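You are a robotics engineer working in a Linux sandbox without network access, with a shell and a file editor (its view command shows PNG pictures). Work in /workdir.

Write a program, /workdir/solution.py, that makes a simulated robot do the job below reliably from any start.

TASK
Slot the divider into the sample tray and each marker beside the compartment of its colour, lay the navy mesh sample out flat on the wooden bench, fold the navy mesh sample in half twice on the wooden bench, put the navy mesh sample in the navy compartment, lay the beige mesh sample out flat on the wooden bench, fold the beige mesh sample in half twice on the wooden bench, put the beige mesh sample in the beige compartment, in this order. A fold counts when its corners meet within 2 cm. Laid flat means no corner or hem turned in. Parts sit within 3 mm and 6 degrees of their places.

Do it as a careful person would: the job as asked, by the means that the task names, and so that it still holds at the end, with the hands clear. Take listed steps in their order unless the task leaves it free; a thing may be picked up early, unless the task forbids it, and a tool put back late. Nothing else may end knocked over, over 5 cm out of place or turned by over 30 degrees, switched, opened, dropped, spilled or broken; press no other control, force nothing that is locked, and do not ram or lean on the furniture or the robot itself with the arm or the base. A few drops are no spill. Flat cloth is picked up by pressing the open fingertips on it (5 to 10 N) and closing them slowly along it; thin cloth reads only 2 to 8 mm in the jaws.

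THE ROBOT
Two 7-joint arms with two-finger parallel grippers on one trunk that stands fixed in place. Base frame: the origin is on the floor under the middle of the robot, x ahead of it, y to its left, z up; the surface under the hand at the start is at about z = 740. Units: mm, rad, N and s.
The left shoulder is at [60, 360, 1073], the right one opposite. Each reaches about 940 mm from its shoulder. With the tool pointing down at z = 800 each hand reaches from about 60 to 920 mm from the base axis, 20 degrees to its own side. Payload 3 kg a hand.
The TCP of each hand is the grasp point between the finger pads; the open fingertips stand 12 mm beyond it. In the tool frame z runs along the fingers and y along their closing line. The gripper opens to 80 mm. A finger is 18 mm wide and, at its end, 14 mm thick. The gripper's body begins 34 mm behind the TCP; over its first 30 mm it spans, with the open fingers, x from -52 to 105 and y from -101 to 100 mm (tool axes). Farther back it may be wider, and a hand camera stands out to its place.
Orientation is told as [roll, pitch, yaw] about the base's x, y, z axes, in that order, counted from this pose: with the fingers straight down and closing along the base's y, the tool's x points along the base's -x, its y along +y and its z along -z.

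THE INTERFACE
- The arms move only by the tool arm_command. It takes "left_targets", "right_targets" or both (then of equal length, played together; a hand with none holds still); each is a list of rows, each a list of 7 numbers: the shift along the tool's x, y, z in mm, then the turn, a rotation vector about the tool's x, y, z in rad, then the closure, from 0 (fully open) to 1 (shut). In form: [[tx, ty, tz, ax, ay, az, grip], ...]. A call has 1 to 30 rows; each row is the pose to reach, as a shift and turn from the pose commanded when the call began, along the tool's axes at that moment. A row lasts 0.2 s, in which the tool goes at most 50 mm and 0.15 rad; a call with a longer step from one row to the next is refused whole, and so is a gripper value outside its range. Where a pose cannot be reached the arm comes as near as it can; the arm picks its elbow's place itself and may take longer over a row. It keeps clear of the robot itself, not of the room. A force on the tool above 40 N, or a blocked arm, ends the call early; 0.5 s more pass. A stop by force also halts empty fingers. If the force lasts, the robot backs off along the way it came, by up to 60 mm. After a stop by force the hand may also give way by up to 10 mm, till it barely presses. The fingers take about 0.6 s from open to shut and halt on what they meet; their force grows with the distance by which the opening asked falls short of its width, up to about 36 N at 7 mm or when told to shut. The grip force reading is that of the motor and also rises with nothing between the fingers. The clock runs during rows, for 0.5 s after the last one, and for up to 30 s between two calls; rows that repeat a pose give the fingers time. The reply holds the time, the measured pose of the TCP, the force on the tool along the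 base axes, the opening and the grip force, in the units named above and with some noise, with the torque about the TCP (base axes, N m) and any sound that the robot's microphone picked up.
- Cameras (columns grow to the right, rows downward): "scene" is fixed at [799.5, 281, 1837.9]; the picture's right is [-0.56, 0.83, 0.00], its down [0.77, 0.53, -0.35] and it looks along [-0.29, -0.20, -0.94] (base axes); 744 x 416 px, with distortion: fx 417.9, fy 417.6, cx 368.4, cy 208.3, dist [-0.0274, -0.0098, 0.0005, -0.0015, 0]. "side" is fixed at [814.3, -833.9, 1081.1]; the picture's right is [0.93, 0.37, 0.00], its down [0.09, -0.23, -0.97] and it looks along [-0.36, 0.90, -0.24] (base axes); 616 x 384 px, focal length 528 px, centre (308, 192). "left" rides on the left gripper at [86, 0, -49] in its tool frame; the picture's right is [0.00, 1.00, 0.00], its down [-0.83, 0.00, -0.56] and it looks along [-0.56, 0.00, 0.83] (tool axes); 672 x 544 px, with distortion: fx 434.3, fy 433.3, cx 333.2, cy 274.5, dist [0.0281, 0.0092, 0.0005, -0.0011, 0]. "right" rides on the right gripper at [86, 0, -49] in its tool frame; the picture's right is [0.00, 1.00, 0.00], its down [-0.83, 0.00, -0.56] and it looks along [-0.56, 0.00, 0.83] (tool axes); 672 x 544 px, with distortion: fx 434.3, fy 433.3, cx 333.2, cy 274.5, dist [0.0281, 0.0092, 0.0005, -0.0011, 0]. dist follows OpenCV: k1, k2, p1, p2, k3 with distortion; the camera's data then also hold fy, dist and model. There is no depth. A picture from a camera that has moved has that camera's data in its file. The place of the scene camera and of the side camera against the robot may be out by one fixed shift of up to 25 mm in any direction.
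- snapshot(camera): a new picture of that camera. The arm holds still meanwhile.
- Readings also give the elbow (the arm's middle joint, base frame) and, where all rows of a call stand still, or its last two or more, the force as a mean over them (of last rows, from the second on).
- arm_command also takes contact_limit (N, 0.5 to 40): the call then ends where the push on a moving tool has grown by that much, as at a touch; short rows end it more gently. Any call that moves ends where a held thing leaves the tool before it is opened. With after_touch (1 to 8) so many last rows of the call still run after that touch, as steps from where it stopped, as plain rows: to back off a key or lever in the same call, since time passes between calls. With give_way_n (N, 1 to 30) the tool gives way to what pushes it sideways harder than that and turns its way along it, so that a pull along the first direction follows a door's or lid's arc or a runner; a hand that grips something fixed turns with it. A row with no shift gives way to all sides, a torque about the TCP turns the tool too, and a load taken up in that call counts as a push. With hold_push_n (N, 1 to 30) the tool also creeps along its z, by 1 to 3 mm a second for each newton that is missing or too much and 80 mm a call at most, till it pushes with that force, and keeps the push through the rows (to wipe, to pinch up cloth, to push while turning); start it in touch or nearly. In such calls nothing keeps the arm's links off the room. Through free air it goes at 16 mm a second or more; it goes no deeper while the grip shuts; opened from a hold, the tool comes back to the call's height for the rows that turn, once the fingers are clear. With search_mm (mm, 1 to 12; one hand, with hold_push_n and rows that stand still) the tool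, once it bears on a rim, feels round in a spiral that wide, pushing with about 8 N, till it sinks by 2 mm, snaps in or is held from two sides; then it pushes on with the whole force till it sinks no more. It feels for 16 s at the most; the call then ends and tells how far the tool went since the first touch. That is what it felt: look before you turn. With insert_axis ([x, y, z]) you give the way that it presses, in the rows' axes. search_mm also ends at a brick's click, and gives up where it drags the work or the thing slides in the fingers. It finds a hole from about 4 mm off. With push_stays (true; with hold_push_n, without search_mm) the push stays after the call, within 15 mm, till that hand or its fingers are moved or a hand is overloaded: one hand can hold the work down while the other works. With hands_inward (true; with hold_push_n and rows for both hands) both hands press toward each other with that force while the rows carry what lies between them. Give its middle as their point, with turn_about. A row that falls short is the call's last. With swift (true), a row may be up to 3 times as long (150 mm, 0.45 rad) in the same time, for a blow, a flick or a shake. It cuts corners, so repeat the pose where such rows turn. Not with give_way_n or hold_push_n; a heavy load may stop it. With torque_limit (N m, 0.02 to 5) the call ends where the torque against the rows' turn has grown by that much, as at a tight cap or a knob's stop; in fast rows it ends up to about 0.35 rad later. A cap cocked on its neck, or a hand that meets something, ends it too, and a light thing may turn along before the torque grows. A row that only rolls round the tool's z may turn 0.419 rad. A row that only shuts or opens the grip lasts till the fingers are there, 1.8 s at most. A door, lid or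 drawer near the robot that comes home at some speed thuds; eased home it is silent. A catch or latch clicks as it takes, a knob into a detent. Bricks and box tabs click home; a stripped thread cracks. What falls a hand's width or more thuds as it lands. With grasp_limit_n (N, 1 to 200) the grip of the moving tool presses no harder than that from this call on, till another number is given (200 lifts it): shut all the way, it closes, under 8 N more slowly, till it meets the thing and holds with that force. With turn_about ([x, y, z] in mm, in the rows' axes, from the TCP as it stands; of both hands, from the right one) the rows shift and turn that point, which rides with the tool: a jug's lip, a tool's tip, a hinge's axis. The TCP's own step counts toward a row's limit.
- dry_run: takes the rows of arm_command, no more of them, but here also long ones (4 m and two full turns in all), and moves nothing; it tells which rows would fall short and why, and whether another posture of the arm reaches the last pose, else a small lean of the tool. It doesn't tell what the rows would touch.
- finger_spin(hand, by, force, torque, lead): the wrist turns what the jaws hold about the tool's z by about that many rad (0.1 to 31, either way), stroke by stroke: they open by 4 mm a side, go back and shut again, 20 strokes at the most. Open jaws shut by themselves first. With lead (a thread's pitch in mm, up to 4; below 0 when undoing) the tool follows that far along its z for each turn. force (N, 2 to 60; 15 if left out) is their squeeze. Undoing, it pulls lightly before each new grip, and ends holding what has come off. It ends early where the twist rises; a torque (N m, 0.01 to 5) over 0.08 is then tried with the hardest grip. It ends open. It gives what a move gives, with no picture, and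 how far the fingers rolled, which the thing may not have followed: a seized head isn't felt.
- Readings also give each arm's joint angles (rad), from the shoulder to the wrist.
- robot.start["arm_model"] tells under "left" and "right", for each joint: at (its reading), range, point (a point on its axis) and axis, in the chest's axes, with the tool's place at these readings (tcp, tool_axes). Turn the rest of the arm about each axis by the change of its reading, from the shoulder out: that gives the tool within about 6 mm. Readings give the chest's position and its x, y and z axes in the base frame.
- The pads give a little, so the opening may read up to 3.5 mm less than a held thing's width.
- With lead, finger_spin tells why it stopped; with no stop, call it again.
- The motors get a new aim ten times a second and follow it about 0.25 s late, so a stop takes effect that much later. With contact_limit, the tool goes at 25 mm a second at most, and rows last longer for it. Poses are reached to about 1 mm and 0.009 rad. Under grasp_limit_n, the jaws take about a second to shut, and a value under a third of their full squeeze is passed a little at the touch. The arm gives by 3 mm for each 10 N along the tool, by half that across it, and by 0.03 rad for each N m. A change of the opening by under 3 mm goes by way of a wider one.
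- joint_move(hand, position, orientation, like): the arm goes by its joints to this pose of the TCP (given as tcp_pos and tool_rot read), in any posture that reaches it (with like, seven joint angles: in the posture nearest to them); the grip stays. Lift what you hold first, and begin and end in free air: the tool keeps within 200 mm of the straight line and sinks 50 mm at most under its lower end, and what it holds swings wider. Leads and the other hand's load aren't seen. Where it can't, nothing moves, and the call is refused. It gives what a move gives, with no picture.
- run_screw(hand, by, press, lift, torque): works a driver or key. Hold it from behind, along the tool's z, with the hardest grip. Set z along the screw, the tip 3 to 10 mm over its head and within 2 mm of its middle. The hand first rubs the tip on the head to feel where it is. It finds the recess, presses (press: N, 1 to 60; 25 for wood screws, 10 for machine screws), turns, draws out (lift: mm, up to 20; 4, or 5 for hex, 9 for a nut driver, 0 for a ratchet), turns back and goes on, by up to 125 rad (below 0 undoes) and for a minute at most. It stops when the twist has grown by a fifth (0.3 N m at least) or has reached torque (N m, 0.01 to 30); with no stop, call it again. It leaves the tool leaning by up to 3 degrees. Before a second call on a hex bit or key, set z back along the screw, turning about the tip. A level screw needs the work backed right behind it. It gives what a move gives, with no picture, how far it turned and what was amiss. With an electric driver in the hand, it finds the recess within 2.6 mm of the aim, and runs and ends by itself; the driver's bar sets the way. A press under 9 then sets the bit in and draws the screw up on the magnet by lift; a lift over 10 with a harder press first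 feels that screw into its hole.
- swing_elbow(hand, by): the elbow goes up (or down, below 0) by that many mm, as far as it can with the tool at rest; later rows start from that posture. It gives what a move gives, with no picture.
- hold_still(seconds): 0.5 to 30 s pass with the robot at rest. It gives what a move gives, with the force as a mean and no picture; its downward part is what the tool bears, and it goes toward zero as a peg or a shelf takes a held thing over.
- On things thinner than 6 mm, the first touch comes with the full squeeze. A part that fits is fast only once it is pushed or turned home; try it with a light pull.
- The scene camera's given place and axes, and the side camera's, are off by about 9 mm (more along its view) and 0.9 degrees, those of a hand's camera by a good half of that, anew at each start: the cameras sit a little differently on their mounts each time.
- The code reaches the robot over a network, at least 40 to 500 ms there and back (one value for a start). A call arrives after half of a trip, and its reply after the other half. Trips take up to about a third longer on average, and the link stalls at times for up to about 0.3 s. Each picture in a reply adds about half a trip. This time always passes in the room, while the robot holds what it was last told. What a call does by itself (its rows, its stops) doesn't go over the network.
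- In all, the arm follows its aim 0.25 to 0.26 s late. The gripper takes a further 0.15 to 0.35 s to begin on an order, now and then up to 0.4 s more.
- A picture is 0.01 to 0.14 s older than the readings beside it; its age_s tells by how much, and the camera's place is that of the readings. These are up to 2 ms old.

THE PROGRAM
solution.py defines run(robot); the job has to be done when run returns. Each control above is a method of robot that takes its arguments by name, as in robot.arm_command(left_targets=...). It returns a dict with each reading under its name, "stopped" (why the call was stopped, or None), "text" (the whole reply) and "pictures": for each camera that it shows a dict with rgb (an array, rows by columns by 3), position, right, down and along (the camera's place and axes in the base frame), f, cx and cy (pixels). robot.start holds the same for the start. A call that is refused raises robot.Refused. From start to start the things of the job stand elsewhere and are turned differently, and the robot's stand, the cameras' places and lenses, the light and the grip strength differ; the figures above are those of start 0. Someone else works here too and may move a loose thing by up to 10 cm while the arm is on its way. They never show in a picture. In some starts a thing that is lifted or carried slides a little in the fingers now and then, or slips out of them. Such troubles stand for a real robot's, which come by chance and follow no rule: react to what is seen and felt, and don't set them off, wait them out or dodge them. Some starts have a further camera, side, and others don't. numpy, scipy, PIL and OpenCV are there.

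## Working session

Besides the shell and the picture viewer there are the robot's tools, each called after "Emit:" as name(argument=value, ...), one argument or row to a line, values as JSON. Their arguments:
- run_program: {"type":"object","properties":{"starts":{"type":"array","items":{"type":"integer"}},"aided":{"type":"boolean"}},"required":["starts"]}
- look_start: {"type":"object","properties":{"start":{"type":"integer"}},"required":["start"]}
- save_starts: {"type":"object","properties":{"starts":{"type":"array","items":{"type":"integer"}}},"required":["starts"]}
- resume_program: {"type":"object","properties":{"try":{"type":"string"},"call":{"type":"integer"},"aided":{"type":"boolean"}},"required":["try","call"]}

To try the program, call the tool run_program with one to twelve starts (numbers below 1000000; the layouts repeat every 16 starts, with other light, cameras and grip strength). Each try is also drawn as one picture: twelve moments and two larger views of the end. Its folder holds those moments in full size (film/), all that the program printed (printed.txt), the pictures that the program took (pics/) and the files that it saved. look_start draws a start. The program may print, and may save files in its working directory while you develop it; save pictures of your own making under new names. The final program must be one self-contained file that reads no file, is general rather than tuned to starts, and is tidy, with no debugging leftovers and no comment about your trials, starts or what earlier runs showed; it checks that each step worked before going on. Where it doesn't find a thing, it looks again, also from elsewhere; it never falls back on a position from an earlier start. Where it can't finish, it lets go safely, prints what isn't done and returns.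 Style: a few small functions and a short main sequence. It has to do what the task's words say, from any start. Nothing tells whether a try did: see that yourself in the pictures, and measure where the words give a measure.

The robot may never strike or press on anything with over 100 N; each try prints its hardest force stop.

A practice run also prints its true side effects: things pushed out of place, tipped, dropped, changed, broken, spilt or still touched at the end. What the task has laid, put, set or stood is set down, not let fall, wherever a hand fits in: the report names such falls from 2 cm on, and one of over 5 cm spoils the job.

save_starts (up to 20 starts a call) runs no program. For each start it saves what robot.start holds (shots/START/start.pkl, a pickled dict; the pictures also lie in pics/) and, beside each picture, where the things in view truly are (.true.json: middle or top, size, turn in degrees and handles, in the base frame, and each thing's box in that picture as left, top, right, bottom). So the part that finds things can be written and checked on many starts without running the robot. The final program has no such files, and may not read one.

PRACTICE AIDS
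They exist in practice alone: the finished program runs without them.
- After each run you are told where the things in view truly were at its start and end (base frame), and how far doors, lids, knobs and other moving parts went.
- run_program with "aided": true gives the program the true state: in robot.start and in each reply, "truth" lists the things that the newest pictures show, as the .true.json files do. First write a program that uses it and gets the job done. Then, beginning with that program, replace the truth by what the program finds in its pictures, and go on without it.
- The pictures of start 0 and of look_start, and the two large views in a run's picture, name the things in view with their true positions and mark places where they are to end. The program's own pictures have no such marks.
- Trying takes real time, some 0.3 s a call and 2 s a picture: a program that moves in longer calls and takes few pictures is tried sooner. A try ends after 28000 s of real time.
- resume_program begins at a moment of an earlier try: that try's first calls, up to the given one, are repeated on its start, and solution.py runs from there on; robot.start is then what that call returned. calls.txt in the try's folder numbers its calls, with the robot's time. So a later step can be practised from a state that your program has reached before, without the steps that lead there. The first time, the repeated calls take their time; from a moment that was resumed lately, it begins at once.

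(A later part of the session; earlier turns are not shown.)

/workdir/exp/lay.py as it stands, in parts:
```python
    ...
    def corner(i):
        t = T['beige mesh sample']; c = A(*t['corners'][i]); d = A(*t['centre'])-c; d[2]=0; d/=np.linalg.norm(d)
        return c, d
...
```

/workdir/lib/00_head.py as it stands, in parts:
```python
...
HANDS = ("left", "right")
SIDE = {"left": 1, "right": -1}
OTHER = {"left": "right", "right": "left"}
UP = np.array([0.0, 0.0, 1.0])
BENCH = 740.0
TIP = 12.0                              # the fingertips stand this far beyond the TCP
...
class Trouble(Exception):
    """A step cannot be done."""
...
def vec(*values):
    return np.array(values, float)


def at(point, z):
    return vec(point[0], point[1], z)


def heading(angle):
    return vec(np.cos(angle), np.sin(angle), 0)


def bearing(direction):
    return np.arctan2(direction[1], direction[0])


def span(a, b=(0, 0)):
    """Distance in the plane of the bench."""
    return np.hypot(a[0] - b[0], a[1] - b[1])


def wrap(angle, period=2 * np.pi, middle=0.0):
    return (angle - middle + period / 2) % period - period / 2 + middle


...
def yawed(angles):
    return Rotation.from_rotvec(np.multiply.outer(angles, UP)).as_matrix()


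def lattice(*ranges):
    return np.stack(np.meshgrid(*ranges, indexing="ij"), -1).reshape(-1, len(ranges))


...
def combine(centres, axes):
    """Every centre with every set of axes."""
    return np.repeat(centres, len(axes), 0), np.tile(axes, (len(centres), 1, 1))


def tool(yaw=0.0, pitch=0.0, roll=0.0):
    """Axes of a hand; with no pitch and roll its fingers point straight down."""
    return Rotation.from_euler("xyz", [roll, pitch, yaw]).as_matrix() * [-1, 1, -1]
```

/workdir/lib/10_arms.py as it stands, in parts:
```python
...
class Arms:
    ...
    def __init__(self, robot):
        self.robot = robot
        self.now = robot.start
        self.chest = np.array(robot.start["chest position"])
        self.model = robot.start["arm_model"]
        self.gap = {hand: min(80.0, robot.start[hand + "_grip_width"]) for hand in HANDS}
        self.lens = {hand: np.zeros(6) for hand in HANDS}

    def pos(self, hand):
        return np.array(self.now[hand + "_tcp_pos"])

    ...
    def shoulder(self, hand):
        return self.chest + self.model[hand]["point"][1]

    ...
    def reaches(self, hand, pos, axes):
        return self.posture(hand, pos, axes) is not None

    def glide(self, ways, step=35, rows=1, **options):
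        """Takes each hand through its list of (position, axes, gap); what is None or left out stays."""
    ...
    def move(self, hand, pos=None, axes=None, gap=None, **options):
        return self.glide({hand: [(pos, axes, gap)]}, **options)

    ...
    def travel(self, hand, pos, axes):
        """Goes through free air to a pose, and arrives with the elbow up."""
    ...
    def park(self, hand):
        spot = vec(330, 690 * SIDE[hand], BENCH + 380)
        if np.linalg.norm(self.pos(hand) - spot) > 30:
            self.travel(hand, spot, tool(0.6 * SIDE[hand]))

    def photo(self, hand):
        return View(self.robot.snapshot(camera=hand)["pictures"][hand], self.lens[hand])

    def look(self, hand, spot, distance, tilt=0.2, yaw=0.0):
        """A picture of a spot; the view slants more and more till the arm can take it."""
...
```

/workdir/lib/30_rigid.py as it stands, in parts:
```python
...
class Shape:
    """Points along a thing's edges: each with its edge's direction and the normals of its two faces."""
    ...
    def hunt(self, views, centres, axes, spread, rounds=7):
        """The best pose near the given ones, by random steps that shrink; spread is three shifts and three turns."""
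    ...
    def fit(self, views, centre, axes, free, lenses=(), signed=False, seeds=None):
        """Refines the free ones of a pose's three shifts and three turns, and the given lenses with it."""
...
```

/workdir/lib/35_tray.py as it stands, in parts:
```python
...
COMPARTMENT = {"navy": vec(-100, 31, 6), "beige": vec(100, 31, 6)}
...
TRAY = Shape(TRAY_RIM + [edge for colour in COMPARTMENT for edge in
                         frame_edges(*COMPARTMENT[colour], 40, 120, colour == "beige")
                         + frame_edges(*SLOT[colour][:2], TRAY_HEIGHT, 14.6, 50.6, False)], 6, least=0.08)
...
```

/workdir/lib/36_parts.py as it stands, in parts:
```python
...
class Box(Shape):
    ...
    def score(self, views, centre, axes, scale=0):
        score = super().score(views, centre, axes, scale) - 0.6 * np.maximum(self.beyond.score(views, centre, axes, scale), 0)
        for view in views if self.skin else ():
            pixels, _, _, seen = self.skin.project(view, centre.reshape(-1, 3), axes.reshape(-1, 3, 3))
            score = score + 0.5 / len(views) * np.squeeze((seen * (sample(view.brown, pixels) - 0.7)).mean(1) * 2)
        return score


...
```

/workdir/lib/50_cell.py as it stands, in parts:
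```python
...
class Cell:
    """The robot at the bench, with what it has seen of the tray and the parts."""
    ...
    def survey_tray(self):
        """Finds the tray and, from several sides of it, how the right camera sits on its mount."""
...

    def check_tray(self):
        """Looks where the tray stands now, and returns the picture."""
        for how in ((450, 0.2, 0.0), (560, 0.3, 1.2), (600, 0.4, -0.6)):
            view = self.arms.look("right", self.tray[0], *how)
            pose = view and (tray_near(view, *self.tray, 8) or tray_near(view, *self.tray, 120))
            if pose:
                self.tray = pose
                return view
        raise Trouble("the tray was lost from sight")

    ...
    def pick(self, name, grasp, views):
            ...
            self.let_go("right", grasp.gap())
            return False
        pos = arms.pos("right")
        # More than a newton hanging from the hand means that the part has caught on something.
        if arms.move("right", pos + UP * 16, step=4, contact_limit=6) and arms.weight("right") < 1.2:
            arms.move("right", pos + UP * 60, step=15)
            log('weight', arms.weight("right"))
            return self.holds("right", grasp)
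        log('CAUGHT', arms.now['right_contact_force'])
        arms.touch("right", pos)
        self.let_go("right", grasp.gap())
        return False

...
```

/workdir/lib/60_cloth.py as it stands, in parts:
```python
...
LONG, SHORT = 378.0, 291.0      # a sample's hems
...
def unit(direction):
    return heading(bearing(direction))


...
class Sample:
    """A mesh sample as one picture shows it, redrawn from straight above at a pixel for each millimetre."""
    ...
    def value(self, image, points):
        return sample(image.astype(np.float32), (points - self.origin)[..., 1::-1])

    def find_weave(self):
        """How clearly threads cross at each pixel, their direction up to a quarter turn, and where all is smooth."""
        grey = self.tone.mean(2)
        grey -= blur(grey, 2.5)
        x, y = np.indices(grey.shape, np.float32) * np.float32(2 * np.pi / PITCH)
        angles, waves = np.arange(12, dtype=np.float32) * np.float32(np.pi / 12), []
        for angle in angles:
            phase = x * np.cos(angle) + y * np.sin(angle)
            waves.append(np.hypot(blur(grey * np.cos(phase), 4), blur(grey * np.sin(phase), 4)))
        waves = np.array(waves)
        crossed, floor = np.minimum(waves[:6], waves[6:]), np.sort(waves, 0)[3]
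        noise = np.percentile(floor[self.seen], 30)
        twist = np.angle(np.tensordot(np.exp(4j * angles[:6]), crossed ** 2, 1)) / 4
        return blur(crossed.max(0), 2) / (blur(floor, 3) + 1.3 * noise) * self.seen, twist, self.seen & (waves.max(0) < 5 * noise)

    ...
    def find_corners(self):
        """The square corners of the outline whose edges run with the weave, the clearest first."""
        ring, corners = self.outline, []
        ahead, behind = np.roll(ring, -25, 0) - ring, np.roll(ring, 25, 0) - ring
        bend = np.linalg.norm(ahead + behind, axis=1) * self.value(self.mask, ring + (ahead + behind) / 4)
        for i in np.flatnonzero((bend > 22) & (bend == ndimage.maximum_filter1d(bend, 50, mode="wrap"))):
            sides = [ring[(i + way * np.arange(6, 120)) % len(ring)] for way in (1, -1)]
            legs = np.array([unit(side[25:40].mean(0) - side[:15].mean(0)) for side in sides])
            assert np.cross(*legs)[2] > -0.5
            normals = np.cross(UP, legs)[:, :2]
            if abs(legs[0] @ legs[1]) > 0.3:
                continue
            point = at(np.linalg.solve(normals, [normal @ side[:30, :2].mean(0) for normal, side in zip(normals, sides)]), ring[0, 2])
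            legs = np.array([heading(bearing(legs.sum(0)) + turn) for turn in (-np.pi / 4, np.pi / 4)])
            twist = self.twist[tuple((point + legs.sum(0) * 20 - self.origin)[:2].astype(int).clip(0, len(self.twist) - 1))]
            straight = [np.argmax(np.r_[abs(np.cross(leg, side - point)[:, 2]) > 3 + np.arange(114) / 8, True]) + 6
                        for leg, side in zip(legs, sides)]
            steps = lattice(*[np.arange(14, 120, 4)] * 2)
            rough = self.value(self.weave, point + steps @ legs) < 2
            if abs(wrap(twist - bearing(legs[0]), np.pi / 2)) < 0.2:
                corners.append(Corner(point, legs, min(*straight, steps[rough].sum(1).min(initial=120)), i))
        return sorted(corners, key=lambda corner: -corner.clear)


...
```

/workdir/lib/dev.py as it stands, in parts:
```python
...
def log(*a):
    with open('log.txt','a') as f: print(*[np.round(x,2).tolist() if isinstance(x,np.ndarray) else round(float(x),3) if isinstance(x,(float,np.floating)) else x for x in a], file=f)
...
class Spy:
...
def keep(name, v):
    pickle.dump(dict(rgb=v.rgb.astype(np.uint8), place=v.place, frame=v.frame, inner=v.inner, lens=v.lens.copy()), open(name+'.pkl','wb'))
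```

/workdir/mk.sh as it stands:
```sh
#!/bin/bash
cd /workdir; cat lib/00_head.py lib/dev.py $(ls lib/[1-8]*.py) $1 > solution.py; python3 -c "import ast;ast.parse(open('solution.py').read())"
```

```bash
cd /workdir; python3 - <<'E'
p='lib/10_arms.py'; s=open(p).read()
s=s.replace('''        self.lens = {hand: np.zeros(6) for hand in HANDS}
''','''        self.lens = {hand: np.zeros(6) for hand in HANDS}
        self.parking = {hand: vec(400, 690 * SIDE[hand], BENCH + 380) for hand in HANDS}
''')
s=s.replace('''        spot = vec(330, 690 * SIDE[hand], BENCH + 380)
        if np.linalg.norm(self.pos(hand) - spot) > 30:
            self.travel(hand, spot, tool(0.6 * SIDE[hand]))
''','''        if np.linalg.norm(self.pos(hand) - self.parking[hand]) > 30:
            self.travel(hand, self.parking[hand], tool(0.3 * SIDE[hand]))
''')
open(p,'w').write(s)
p='lib/50_cell.py'; s=open(p).read()
s=s.replace('''    def check_tray(self):''','''    def survey_left(self):
        """Finds, from the tray, how the left camera sits on its mount."""
        arms = self.arms
        arms.park("right")
        for how in ((560, 0.6, -1.2), (620, 0.7, -1.0), (520, 0.7, -1.4)):
            view = arms.look("left", self.tray[0] + [0, 60, 0], *how)
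            if view:
                seed = TRAY.hunt([view], self.tray[0][None], self.tray[1][None], [10, 10, 6, .02, .02, .03])
                TRAY.fit([view], *self.tray, [], [arms.lens["left"]], True, [TRAY.fit([view], *seed, range(6), signed=True)])
                log('left lens', arms.lens['left'] * [100, 100, 100, 1, 1, 1], TRAY.score([view], *self.tray))
                if TRAY.score([view], *self.tray) > 0.5:
                    break
                arms.lens["left"][:] = 0
        arms.park("left")

    def check_tray(self):''')
open(p,'w').write(s)
p='lib/60_cloth.py'; s=open(p).read()
s=s.replace("            assert np.cross(*legs)[2] > -0.5\n","")
s=s.replace('''    def find_weave(self):''','''    def box(self):
        """The least rectangle round the outline: its middle, its axes and its sides, the longer first."""
        middle, sides, degrees = cv2.minAreaRect(self.outline[:, :2].astype(np.float32))
        angle = wrap(np.radians(degrees) + (sides[0] < sides[1]) * np.pi / 2, np.pi, np.pi / 2)
        return at(middle, BENCH), heading(angle), heading(angle - np.pi / 2), max(sides), min(sides)

    def is_flat(self):
        *_, length, width = self.box()
        square = sum(corner.clear > 60 for corner in self.corners) == 4
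        return square and abs(length - LONG) < 12 and abs(width - SHORT) < 12 and self.area > 0.95 * LONG * SHORT

    def long_hems(self):
        """Pairs of clear corners with a long hem between them; seen from that hem, the left one comes first."""
        corners = sorted((corner for corner in self.corners if corner.clear > 66), key=lambda corner: corner.run)
        return [(a, b) for a, b in zip(corners, corners[1:] + corners[:1])
                if -55 < (b.run - a.run) % len(self.outline) - LONG < 45]

    def find_weave(self):''')
open(p,'w').write(s)
E
cat > lib/70_fold.py <<'E'
# ---------------------------------------------------------------- handling the samples

P = dict(press=0, taut=0, end2=80, bias2=0, yaw2=0, slide3=19, inset3=12, end3=-55, gap3=50, aim1=0, lift2=1.0)
SHUT = 1.2


class Pinch(NamedTuple):
    point: np.ndarray       # where the open fingers come down
    yaw: float
    gap: float
    slide: np.ndarray       # the hand moves by this while it shuts, so that the inner finger stays put
    corner: np.ndarray = None


def corner_pinch(corner, leg, yaw):
    """A pinch that closes along one leg of a corner, with the hand turned near to a yaw."""
    hem, side = corner.legs[leg], corner.legs[1 - leg]
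    return Pinch(corner.point + 40 * hem + 15 * side, wrap(bearing(hem) - np.pi / 2, np.pi, yaw), 50, 19 * hem, corner.point)


def any_pinch(sample, place, inward, yaw):
    """A pinch at a corner or at a point of the outline, that closes as nearly as it can along a direction."""
    if isinstance(place, Corner):
        return corner_pinch(place, np.argmax(place.legs @ inward), yaw)
    return Pinch(place + 30 * unit(sample.middle - place), wrap(bearing(inward) - np.pi / 2, np.pi, yaw), 70, np.zeros(3))


def point_of(place):
    return place.point if isinstance(place, Corner) else place


class Folder:
    """Lays out, folds and stows the samples, on the bare part of the bench to the left of the tray."""

    def __init__(self, cell):
        self.cell, self.arms = cell, cell.arms
        self.random = np.random.default_rng(0)
        rim = cell.tray[0] + lattice([-205, 205], [-155, 155], [0]) @ cell.tray[1].T
        self.side = rim[:, 1].max() + 245
        self.front = self.find_front(rim[:, 0].min())
        self.middle = vec(self.front + 180, self.side, BENCH)
        self.arms.parking["left"][:2] = self.front + 120, self.side + 440
        self.last_seen = {"navy": self.middle + [0, 280, 0], "beige": self.middle + [280, 320, 0]}
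        log('zone', self.front, self.side)

    def find_front(self, beyond):
        """The x of the bench's front edge: the first long line on the robot's side of a given x."""
        line, xs = Shape([(vec(0, -300, 0), vec(0, 300, 0), UP, UP)], 8), np.arange(beyond - 15, beyond - 300, -1.0)
        for back in (0, 100, -60):
            view = self.arms.look("right", vec(beyond - back, self.side - 150, BENCH), 500, 0.05)
            if view:
                scores = line.score([view], *combine(lattice(xs, [self.side - 150], [BENCH]), yawed(np.arange(-3, 4) / 100)))
                scores = scores.reshape(len(xs), -1).max(1)
                log('front', scores.max(), xs[scores.argmax()])
                if scores.max() > 0.55:
                    first = np.argmax(scores > 0.55)
                    return xs[first + scores[first:first + 6].argmax()]
        raise Trouble("the bench's edge was not found")

    def see(self, colour, distance=470, z=BENCH + 3):
        """The whole sample from above; looks where it was last, then all over the bench."""
        spots = sorted(lattice((self.front + 150, self.front + 420), self.side + np.arange(-700, 400, 330), [BENCH]),
                       key=lambda spot: span(spot, self.last_seen[colour]))
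        for spot in [self.last_seen[colour]] + spots:
            for far, yaw in ((distance, 0), (480, 0), (500, 1.3), (600, 0)):
                hand = "left" if spot[1] > -30 else "right"
                self.arms.park(OTHER[hand])
                view = self.arms.look(hand, at(spot, BENCH), far, 0.12, -SIDE[hand] * yaw)
                sample = view and Sample(view, colour, spot, z=z)
                if not sample or sample.area < 3000:
                    break
                spot = self.last_seen[colour] = sample.middle
                show(sample, colour)
                if sample.whole:
                    return sample
        raise Trouble(f"the {colour} sample was not found")

    def can_pinch(self, pinches):
        return all(pinch.point[0] > self.front + 10 and self.arms.reaches(hand, at(pinch.point, z), tool(pinch.yaw))
                   for hand, pinch in pinches.items() for z in (BENCH + TIP, BENCH + 180))

    def holding(self, hands):
        return all(self.arms.width(hand) > SHUT + 1 for hand in hands)

    def still_there(self, hand, pinch, colour):
        """Whether a look from just above shows the cloth where it is to be pinched."""
        near = Sample(self.arms.photo(hand), colour, pinch.point, 130)
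        if pinch.corner is None:
            return near.value(near.mask, pinch.point[None])[0] > 0.5
        log('still', hand, [(corner.point - pinch.corner).round(1).tolist() for corner in near.corners])
        return any(span(corner.point, pinch.corner) < 12 for corner in near.corners)

    def pinch(self, pinches, colour, push=6, shut=SHUT):
        """Presses the open fingertips on the cloth and closes them along it; tells whether every hand holds it."""
        arms = self.arms
        for hand in HANDS:
            if hand not in pinches:
                arms.park(hand)
        for hand in sorted(pinches, key=lambda hand: -arms.pos(hand)[1] * SIDE[hand], reverse=True):
            if not arms.travel(hand, at(pinches[hand].point, BENCH + 180), tool(pinches[hand].yaw)):
                return False
        arms.glide({hand: [(at(pinch.point, BENCH + 120), tool(pinch.yaw), 80)] for hand, pinch in pinches.items()})
        if not all(self.still_there(hand, pinch, colour) for hand, pinch in pinches.items()):
            return False
        arms.glide({hand: [(at(pinch.point, BENCH + 45), tool(pinch.yaw), pinch.gap)] for hand, pinch in pinches.items()}, step=20)
        arms.glide({hand: [(at(pinch.point, BENCH + TIP + 5), tool(pinch.yaw))] for hand, pinch in pinches.items()},
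                   step=5, contact_limit=4)
        arms.glide({hand: [(None,)] for hand in pinches}, rows=4, hold_push_n=push)
        arms.glide({hand: [(arms.pos(hand) + pinch.slide, None, shut)] for hand, pinch in pinches.items()}, rows=14, hold_push_n=push)
        log('pinched', [arms.width(hand) for hand in pinches])
        if all(arms.width(hand) > shut + 1 for hand in pinches):
            return True
        self.release(pinches)
        return False

    def release(self, hands, slide=0.0, press=0):
        """Opens the hands, which move apart by so much each as they do, and lifts them clear."""
        arms = self.arms
        outward = {hand: unit(arms.pos(hand) - arms.pos(OTHER[hand])) * slide for hand in hands}
        if press:
            arms.glide({hand: [(None,)] for hand in hands}, rows=4, hold_push_n=press)
            arms.glide({hand: [(arms.pos(hand) + outward[hand], None, 50)] for hand in hands}, rows=10, hold_push_n=press)
        else:
            arms.glide({hand: [(arms.pos(hand) + outward[hand], None, 56)] for hand in hands}, rows=8 if slide else 1)
        arms.glide({hand: [(arms.pos(hand) + UP * 30,), (arms.pos(hand) + UP * 170, None, 80)] for hand in hands}, step=25)

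    def width(self):
        return span(self.arms.pos("left"), self.arms.pos("right"))

    def sweep(self, way, width, step=32, **options):
        """Takes both hands, side by side, through places given by depth on the bench and height over it."""
        return self.arms.glide({hand: [(vec(self.front + x, self.side + SIDE[hand] * width / 2, BENCH + z), tool())
                                       for x, z in way] for hand in HANDS}, step=step, **options)

    def hang(self, depth, height):
        """Lifts the cloth in both hands and draws it taut; returns how far apart they are then, or 0 if one lost it."""
        arms, width = self.arms, self.width()
        start, angle = (arms.pos("left") + arms.pos("right")) / 2, bearing(arms.pos("left") - arms.pos("right"))
        goal, turn = vec(self.front + depth, self.side, BENCH + height), wrap(np.pi / 2 - angle)
        yaws = {hand: wrap(bearing(arms.axes(hand)[:, 1]) - np.pi / 2) for hand in HANDS}
        ways = {hand: [(at(start + (goal - start) * u, start[2] + (goal - start)[2] * rise)
                        + heading(angle + turn * u) * SIDE[hand] * width / 2, tool(yaws[hand] * (1 - u)))
                       for u, rise in ((0, 0.1), (0.3, 0.45), (0.65, 0.8), (1, 1))] for hand in HANDS}
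        if arms.glide(ways, step=32) and self.holding(HANDS):
            self.sweep([(depth, height)], 470, step=4, contact_limit=2.5)
            log('taut', width, self.width(), arms.now['left_contact_force'], arms.now['right_contact_force'])
        return self.width() - 6 if self.holding(HANDS) else 0

    def lay_away(self, width):
        """Lays what hangs in the hands on the bench, its lowest part nearest to the robot."""
        for way in ([(20, 390), (10, 320), (90, 240), (230, 110), (360, 28)], [(360, 28)]):
            if self.sweep(way, width):
                break
        self.release(HANDS)

    def lay_toward(self, width):
        """Lays the cloth that hangs by a long hem flat on the bench, that hem nearest to the robot."""
        for way in ([(370, 320), (335, 280), (180, 130), (55, 25), (50, 19)], [(50, 22)]):
            if self.sweep(way, width):
                break
        self.release(HANDS, 19 - (width - (LONG - 118)) / 2, P['press'])

    def hem_pinches(self, sample):
        """Pinches for both hands at the ends of a long hem, or None."""
        for left, right in sorted(sample.long_hems(), key=lambda hem: hem[1].point[1] - hem[0].point[1]):
            yaw = wrap(bearing(left.point - right.point) - np.pi / 2)
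            pinches = {"left": corner_pinch(left, 0, yaw), "right": corner_pinch(right, 1, yaw)}
            if abs(yaw) < 1.9 and self.can_pinch(pinches):
                return pinches
        return None

    def wide_pinches(self, sample):
        """Pinches far apart for both hands, at clear corners as far as there are any, or None."""
        places = [corner for corner in sample.corners if corner.clear > 66] + list(sample.outline[::30])
        pairs = [(span(point_of(a), point_of(b)) + 200 * max(isinstance(a, Corner), isinstance(b, Corner))
                  + self.random.normal(0, 8), a, b) for a in places for b in places if point_of(a)[1] > point_of(b)[1] + 150]
        for _, left, right in sorted(pairs, key=lambda pair: -pair[0])[:12]:
            across = unit(point_of(left) - point_of(right))
            yaw = bearing(across) - np.pi / 2
            pinches = {"left": any_pinch(sample, left, -across, yaw), "right": any_pinch(sample, right, across, yaw)}
            if span(*(pinch.point + pinch.slide for pinch in pinches.values())) > 220 and self.can_pinch(pinches):
                return pinches
        return None

    def drag(self, sample, colour):
        """Draws the sample by its leading corner to the middle of the bare place, or across it if it is there."""
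        way = self.middle - sample.middle
        way = unit(way) if span(way) > 70 else heading(self.random.choice([-1, 1]) * self.random.uniform(1.7, 2.3))
        places = [corner for corner in sample.corners if corner.clear > 66] + list(sample.outline[::30])
        for place in sorted(places, key=lambda place: -point_of(place) @ way - 120 * isinstance(place, Corner)):
            for hand in sorted(HANDS, key=lambda hand: span(self.arms.shoulder(hand), point_of(place))):
                pinch = any_pinch(sample, place, unit(sample.middle - point_of(place)), 0)
                goal = at(self.middle + way * [110, 150, 0], BENCH + 25)
                if self.can_pinch({hand: pinch}) and self.arms.reaches(hand, goal, tool(pinch.yaw)):
                    log('drag', hand, pinch.point, goal)
                    if self.pinch({hand: pinch}, colour):
                        start = self.arms.pos(hand)
                        self.arms.glide({hand: [(start + UP * 20,), (at((start + goal) / 2, BENCH + 70),), (goal,)]}, step=30)
                        self.release([hand])
                        self.last_seen[colour] = self.middle
                    return
        raise Trouble(f"the {colour} sample is out of reach")

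    def lay_flat(self, colour):
        """Spreads the sample out; returns the pinches for the hem by which it can be folded."""
        for _ in range(12):
            sample = self.see(colour)
            hem = self.hem_pinches(sample)
            if hem and sample.is_flat() and span(sample.middle, self.middle) < 120:
                return hem
            pinches = hem or (not sample.long_hems() and self.wide_pinches(sample))
            log('lay', 'hem' if hem else 'wide' if pinches else 'drag')
            if not pinches:
                self.drag(sample, colour)
            elif self.pinch(pinches, colour):
                width = self.hang(*((370, 350) if hem else (120, 390)))
                if hem and abs(width - (LONG - 110)) < 20:
                    self.lay_toward(width)
                else:
                    self.lay_away(self.width() - 10)
                self.last_seen[colour] = self.middle
        raise Trouble(f"the {colour} sample would not lie flat")

    def corner_below(self, hand, colour):
        """The corner of the lower half that lies before a hand, or None."""
        spot = at(self.arms.pos(hand) + [-55, 50 * SIDE[hand], 0], BENCH + 3)
        near = Sample(self.arms.photo(hand), colour, spot, 130)
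        show(near, colour)
        corners = [corner for corner in near.corners if span(corner.point, spot) < 55
                   and corner.legs.sum(0) @ [1, -SIDE[hand], 0] > 1.9]
        log('below', hand, [(corner.point - spot).round(1).tolist() for corner in corners])
        return min(corners, key=lambda corner: corner.point[0]).point if corners else None

    def fold_first(self, colour, hem):
        """Hangs the flat sample by its near hem, lays the lower half out and brings the hem back over it."""
        arms = self.arms
        if not self.pinch(hem, colour):
            return False
        width = self.hang(60, 310)
        self.last_seen[colour] = self.middle + [50, 0, 0]
        done = width and self.sweep([(90, 305), (140, 260), (265, 155), (250, 125), (215, 85)], width, step=28)
        below = [self.corner_below(hand, colour) for hand in HANDS] if done else [None]
        if any(corner is None for corner in below) or abs(span(*below) - LONG) > 15 or not self.holding(HANDS):
            self.sweep([(200, 200)], self.width())
            self.lay_toward(self.width())
            return False
        along = unit(below[0] - below[1])
        middle, axes = (below[0] + below[1]) / 2 + np.cross(along, UP) * (15 + P['aim1']), tool(bearing(along) - np.pi / 2)
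        ends = {hand: middle + along * SIDE[hand] * width / 2 for hand in HANDS}
        arms.glide({hand: [(at(ends[hand], BENCH + z) + np.cross(along, UP) * back, axes) for back, z in ((25, 55), (6, 32), (0, 23))]
                    for hand in HANDS}, step=12)
        log('fold1', width, span(*below), [arms.pos(hand) - ends[hand] for hand in HANDS], *below)
        for hand in HANDS: arms.photo(hand)
        self.release(HANDS, 19 - (width - (LONG - 118)) / 2, P['press'])
        return True

    def fold_second(self, colour, strip):
        """Lays the right half of the strip over its left half."""
        arms, (middle, along, across, length, _) = self.arms, strip.box()
        pinch = Pinch(middle - along * (length / 2 - 44) + across * P['bias2'], bearing(across), 64, along * 28)
        goal = middle + along * (length / 2 - P['end2']) + across * P['bias2']
        for hand in ("right", "left"):
            if self.can_pinch({hand: pinch}) and self.can_pinch({hand: pinch._replace(point=goal)}):
                break
        else:
            return False
        if not self.pinch({hand: pinch}, colour):
            return False
        start = arms.pos(hand)
        way = ((.03, 35), (.12, 85), (.28, 125), (.48, 135), (.66, 100), (.82, 55), (.92, 36), (1, 32))
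        arms.glide({hand: [(at(start + (goal - start) * u, start[2] + z * P['lift2']), tool(pinch.yaw + P['yaw2'] * u)) for u, z in way]}, step=25)
        log('fold2', hand, arms.width(hand), arms.pos(hand) - goal)
        arms.photo(hand)
        arms.move(hand, gap=72)
        arms.glide({hand: [(arms.pos(hand) + UP * 40,), (arms.pos(hand) + UP * 150,)]}, step=20)
        self.last_seen[colour] = middle + along * length / 4
        return True

    def stow(self, colour, stack):
        """Takes the folded sample by its last fold and lays it into its compartment."""
        arms, (middle, along, across, length, _) = self.arms, stack.box()
        pinch = Pinch(middle - along * (length / 2 - P['inset3']), bearing(across), 56, along * P['slide3'])
        self.cell.check_tray()
        centre, axes = self.cell.tray
        floor, turn = centre + axes @ COMPARTMENT[colour], axes @ tool()
        if not self.pinch({"right": pinch}, colour, 5, 4):
            return False
        start = arms.pos("right")
        way = [start + along * y + UP * z for y, z in ((10, 50), (50, 130), (60, 220))]
        way += [floor + axes @ [0, y, z] for y, z in ((150, 215), (110, 170), (20, 100), (P['end3'] + 17, 55), (P['end3'], 26))]
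        arms.glide({"right": [(way[0],), (way[1],)] + [(pos, turn) for pos in way[2:4]]}, step=28)
        arms.glide({"right": [(pos, turn) for pos in way[4:]]}, step=20)
        log('stow', arms.width('right'))
        arms.move("right", gap=P['gap3'])
        arms.glide({"right": [(arms.pos("right") + UP * 40,), (arms.pos("right") + UP * 150,)]}, step=20)
        self.last_seen[colour] = floor
        return True
E
cat >> lib/dev.py <<'E'

NSHOW=[0]
def show(m, colour):
    t=m.tone; im=np.clip((280*np.exp(t)-12)/(1+np.exp(t)),0,255); im=np.clip((im-im[m.seen].mean())*1.3+140,0,255).astype(np.uint8); im[~m.seen]//=3
    Q=lambda p:(int(round(p[1]-m.origin[1])),int(round(p[0]-m.origin[0])))
    if m.area:
        for p in m.outline[::3]: im[Q(p)[::-1]]=(255,0,0)
    for c in m.corners:
        for l in c.legs: cv2.line(im,Q(c.point),Q(c.point+l*c.clear),(0,255,0),1)
        cv2.putText(im,str(int(c.clear)),Q(c.point+c.legs.sum(0)*25),0,0.6,(255,255,0),2)
    NSHOW[0]+=1; cv2.imwrite('s%02d.jpg'%NSHOW[0], im[...,::-1])
    if m.area and len(im)>300: b=m.box(); log('see s%02d'%NSHOW[0], colour, int(m.area), m.whole, b[0][:2].round(), round(b[3]), round(b[4]), round(np.degrees(bearing(b[1])),1), [int(c.clear) for c in m.corners])
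def inspect(f, colour, tag, box, z):
    a=f.arms; middle,along,across,length,width=box; hand='left' if middle[1]>-30 else 'right'; a.park(OTHER[hand])
    v=a.look(hand, middle, 330 if length>300 else 260, 0.02)
    if v: keep(f'{colour}_{tag}_top', v)
    c=middle+along*length/2-across*width/2
    v=a.look(hand, at(c,z)+[10,-10,0], 190, 0.8, -0.8)
    if v: keep(f'{colour}_{tag}_corner', v)
E
cat > exp/c1.py <<'E'
def run(robot):
    global LIMIT; LIMIT = 1500
    robot = Spy(robot); c = Cell(robot)
    try:
        c.survey_tray(); c.survey_left(); f = Folder(c)
        for colour in ('navy','beige'):
            hem = f.lay_flat(colour)
            if not f.fold_first(colour, hem): log('FAIL1'); return
            strip = f.see(colour, 400, BENCH+6); inspect(f, colour, 'strip', strip.box(), 746)
            if not f.fold_second(colour, strip): log('FAIL2'); return
            stack = f.see(colour, 330, BENCH+14); inspect(f, colour, 'stack', stack.box(), 750)
            if not f.stow(colour, stack): log('FAIL3'); return
            inspect(f, colour, 'tray', (f.last_seen[colour], vec(0,1,0), vec(1,0,0), 186, 150), 756)
        log('DONE', time.time()-robot.t0)
    except Trouble as e: log('TROUBLE', e)
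E
./mk.sh exp/c1.py
```

```text
(no output)
```

Emit:
run_program(
  starts=[5,6,12],
)

```text
start 5: the program ran to its end; ended at 260 s after 145 calls; force stops 0; side effects: none; picture: runs/030_start5/film.png
truly, at the start (base frame, mm): tray divider middle [758.0, -1.0, 767.0], turned -94.0 degrees; navy marker middle [673.0, -82.0, 770.0], turned -8.0 degrees; beige marker middle [709.0, 122.0, 770.0], turned -82.0 degrees; navy mesh sample middle [406.0, 356.0, 756.0]; wooden bench top [673.0, -210.0, 740.0], turned -90.0 degrees; navy compartment top [453.0, -319.0, 746.0], turned -90.0 degrees; beige mesh sample middle [724.0, 351.0, 756.0]; beige compartment top [653.0, -319.0, 746.0], turned -90.0 degrees; sample tray middle [553.0, -350.0, 755.0], turned -90.0 degrees; divider rest middle [728.0, 1.0, 749.0], turned -94.0 degrees
truly, at the end (base frame, mm): tray divider middle [758.0, -1.0, 767.0], turned -94.0 degrees; navy marker middle [673.0, -82.0, 770.0], turned -8.0 degrees; beige marker middle [709.0, 122.0, 770.0], turned -82.0 degrees; navy mesh sample middle [562.0, 74.0, 751.0]; wooden bench top [673.0, -210.0, 740.0], turned -90.0 degrees; navy compartment top [453.0, -319.0, 746.0], turned -90.0 degrees; beige mesh sample middle [724.0, 351.0, 756.0]; beige compartment top [653.0, -319.0, 746.0], turned -90.0 degrees; divider rest middle [728.0, 1.0, 749.0], turned -94.0 degrees; sample tray middle [553.0, -350.0, 755.0], turned -90.0 degrees

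start 6: the program ran to its end; ended at 392 s after 215 calls; force stops 0; side effects: none; picture: runs/030_start6/film.png
truly, at the start (base frame, mm): tray divider middle [763.0, -200.0, 767.0], turned -90.0 degrees; navy marker middle [624.0, -290.0, 761.0], turned 51.0 degrees; beige marker middle [718.0, -128.0, 770.0], turned 152.0 degrees; navy mesh sample middle [406.0, 157.0, 756.0]; wooden bench top [673.0, -410.0, 740.0], turned -90.0 degrees; navy compartment top [453.0, -519.0, 746.0], turned -90.0 degrees; beige mesh sample middle [755.0, 159.0, 756.0]; beige compartment top [653.0, -519.0, 746.0], turned -90.0 degrees; sample tray middle [553.0, -550.0, 755.0], turned -90.0 degrees; divider rest middle [733.0, -200.0, 749.0], turned -90.0 degrees
truly, at the end (base frame, mm): tray divider middle [763.0, -200.0, 767.0], turned -90.0 degrees; navy marker middle [685.0, -283.0, 756.0], turned 98.0 degrees; beige marker middle [718.0, -128.0, 770.0], turned 152.0 degrees; navy mesh sample middle [623.0, -115.0, 754.0]; wooden bench top [673.0, -410.0, 740.0], turned -90.0 degrees; navy compartment top [453.0, -519.0, 746.0], turned -90.0 degrees; beige mesh sample middle [755.0, 159.0, 756.0]; beige compartment top [653.0, -519.0, 746.0], turned -90.0 degrees; divider rest middle [733.0, -200.0, 749.0], turned -90.0 degrees; sample tray middle [553.0, -550.0, 755.0], turned -90.0 degrees

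start 12: the program crashed; ended at 509 s after 259 calls; force stops 0; side effects: sample beige is still touched; picture: runs/030_start12/film.png
truly, at the start (base frame, mm): tray divider middle [865.0, -23.0, 767.0], turned -94.0 degrees; navy marker middle [814.0, -89.0, 770.0], turned 162.0 degrees; beige marker middle [769.0, 72.0, 765.0], turned 142.0 degrees; navy mesh sample middle [506.0, 357.0, 756.0]; wooden bench top [773.0, -210.0, 740.0], turned -90.0 degrees; navy compartment top [553.0, -319.0, 746.0], turned -90.0 degrees; beige mesh sample middle [851.0, 387.0, 756.0]; beige compartment top [753.0, -319.0, 746.0], turned -90.0 degrees; sample tray middle [653.0, -350.0, 755.0], turned -90.0 degrees; divider rest middle [835.0, -21.0, 749.0], turned -94.0 degrees
truly, at the end (base frame, mm): tray divider middle [865.0, -23.0, 767.0], turned -94.0 degrees; navy marker middle [814.0, -89.0, 770.0], turned 162.0 degrees; beige marker middle [756.0, 54.0, 747.0], turned 123.0 degrees; navy mesh sample middle [546.0, -292.0, 757.0]; wooden bench top [773.0, -210.0, 740.0], turned -90.0 degrees; navy compartment top [553.0, -319.0, 746.0], turned -90.0 degrees; beige mesh sample middle [515.0, 46.0, 744.0]; beige compartment top [753.0, -319.0, 746.0], turned -90.0 degrees; divider rest middle [835.0, -21.0, 749.0], turned -94.0 degrees
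dev time limit
```

```bash
cd /workdir && ls && ls lib exp runs | head -150
```

```text
calib.pkl
exp
kv.py
last.sh
lib
mk.sh
mont.py
pics
runs
shots
sm.sh
solution.py
src
start0
sv.py
t0.py
t1.py
t2.py
t3.py
t4.py
t5.py
t6.py
t7.py
t8.py
t9.py
t_tray.py
v
exp:
c1.py
e1.py
e2.py
e3.py
e4.py
e5.py
e6.py
e7.py
e8.py
i1.py
i2.py
lay.py
p1.py
s1.py

lib:
00_head.py
10_arms.py
20_view.py
30_rigid.py
35_tray.py
36_parts.py
40_grasp.py
50_cell.py
60_cloth.py
70_fold.py
dev.py

runs:
002_start1
003_start1
004_start1
004_start2
004_start4
005_start1
005_start10
005_start11
005_start12
005_start2
005_start3
005_start4
005_start5
005_start6
005_start7
005_start8
005_start9
006_start10
006_start12
006_start15
006_start4
006_start5
006_start9
007_start12
007_start15
007_start9
008_start12
008_start15
008_start5
008_start9
009_start5
010_start5
011_start5
012_start5
013_start5
014_start5
015_start5
016_start5
017_start5
018_start5
019_start5
020_start5
021_start5
022_start5
023_start5
024_start0
024_start1
024_start12
024_start15
024_start18
024_start20
024_start23
024_start27
024_start29
024_start3
024_start6
024_start9
025_start0
025_start12
025_start13
025_start4
025_start6
025_start9
026_start4
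027_start0
027_start12
027_start15
027_start3
027_start6
027_start9
028_start0
028_start12
028_start3
028_start6
029_start1
029_start10
029_start11
029_start13
029_start2
029_start3
029_start4
029_start5
029_start6
029_start7
029_start8
029_start9
030_start12
030_start5
030_start6
```

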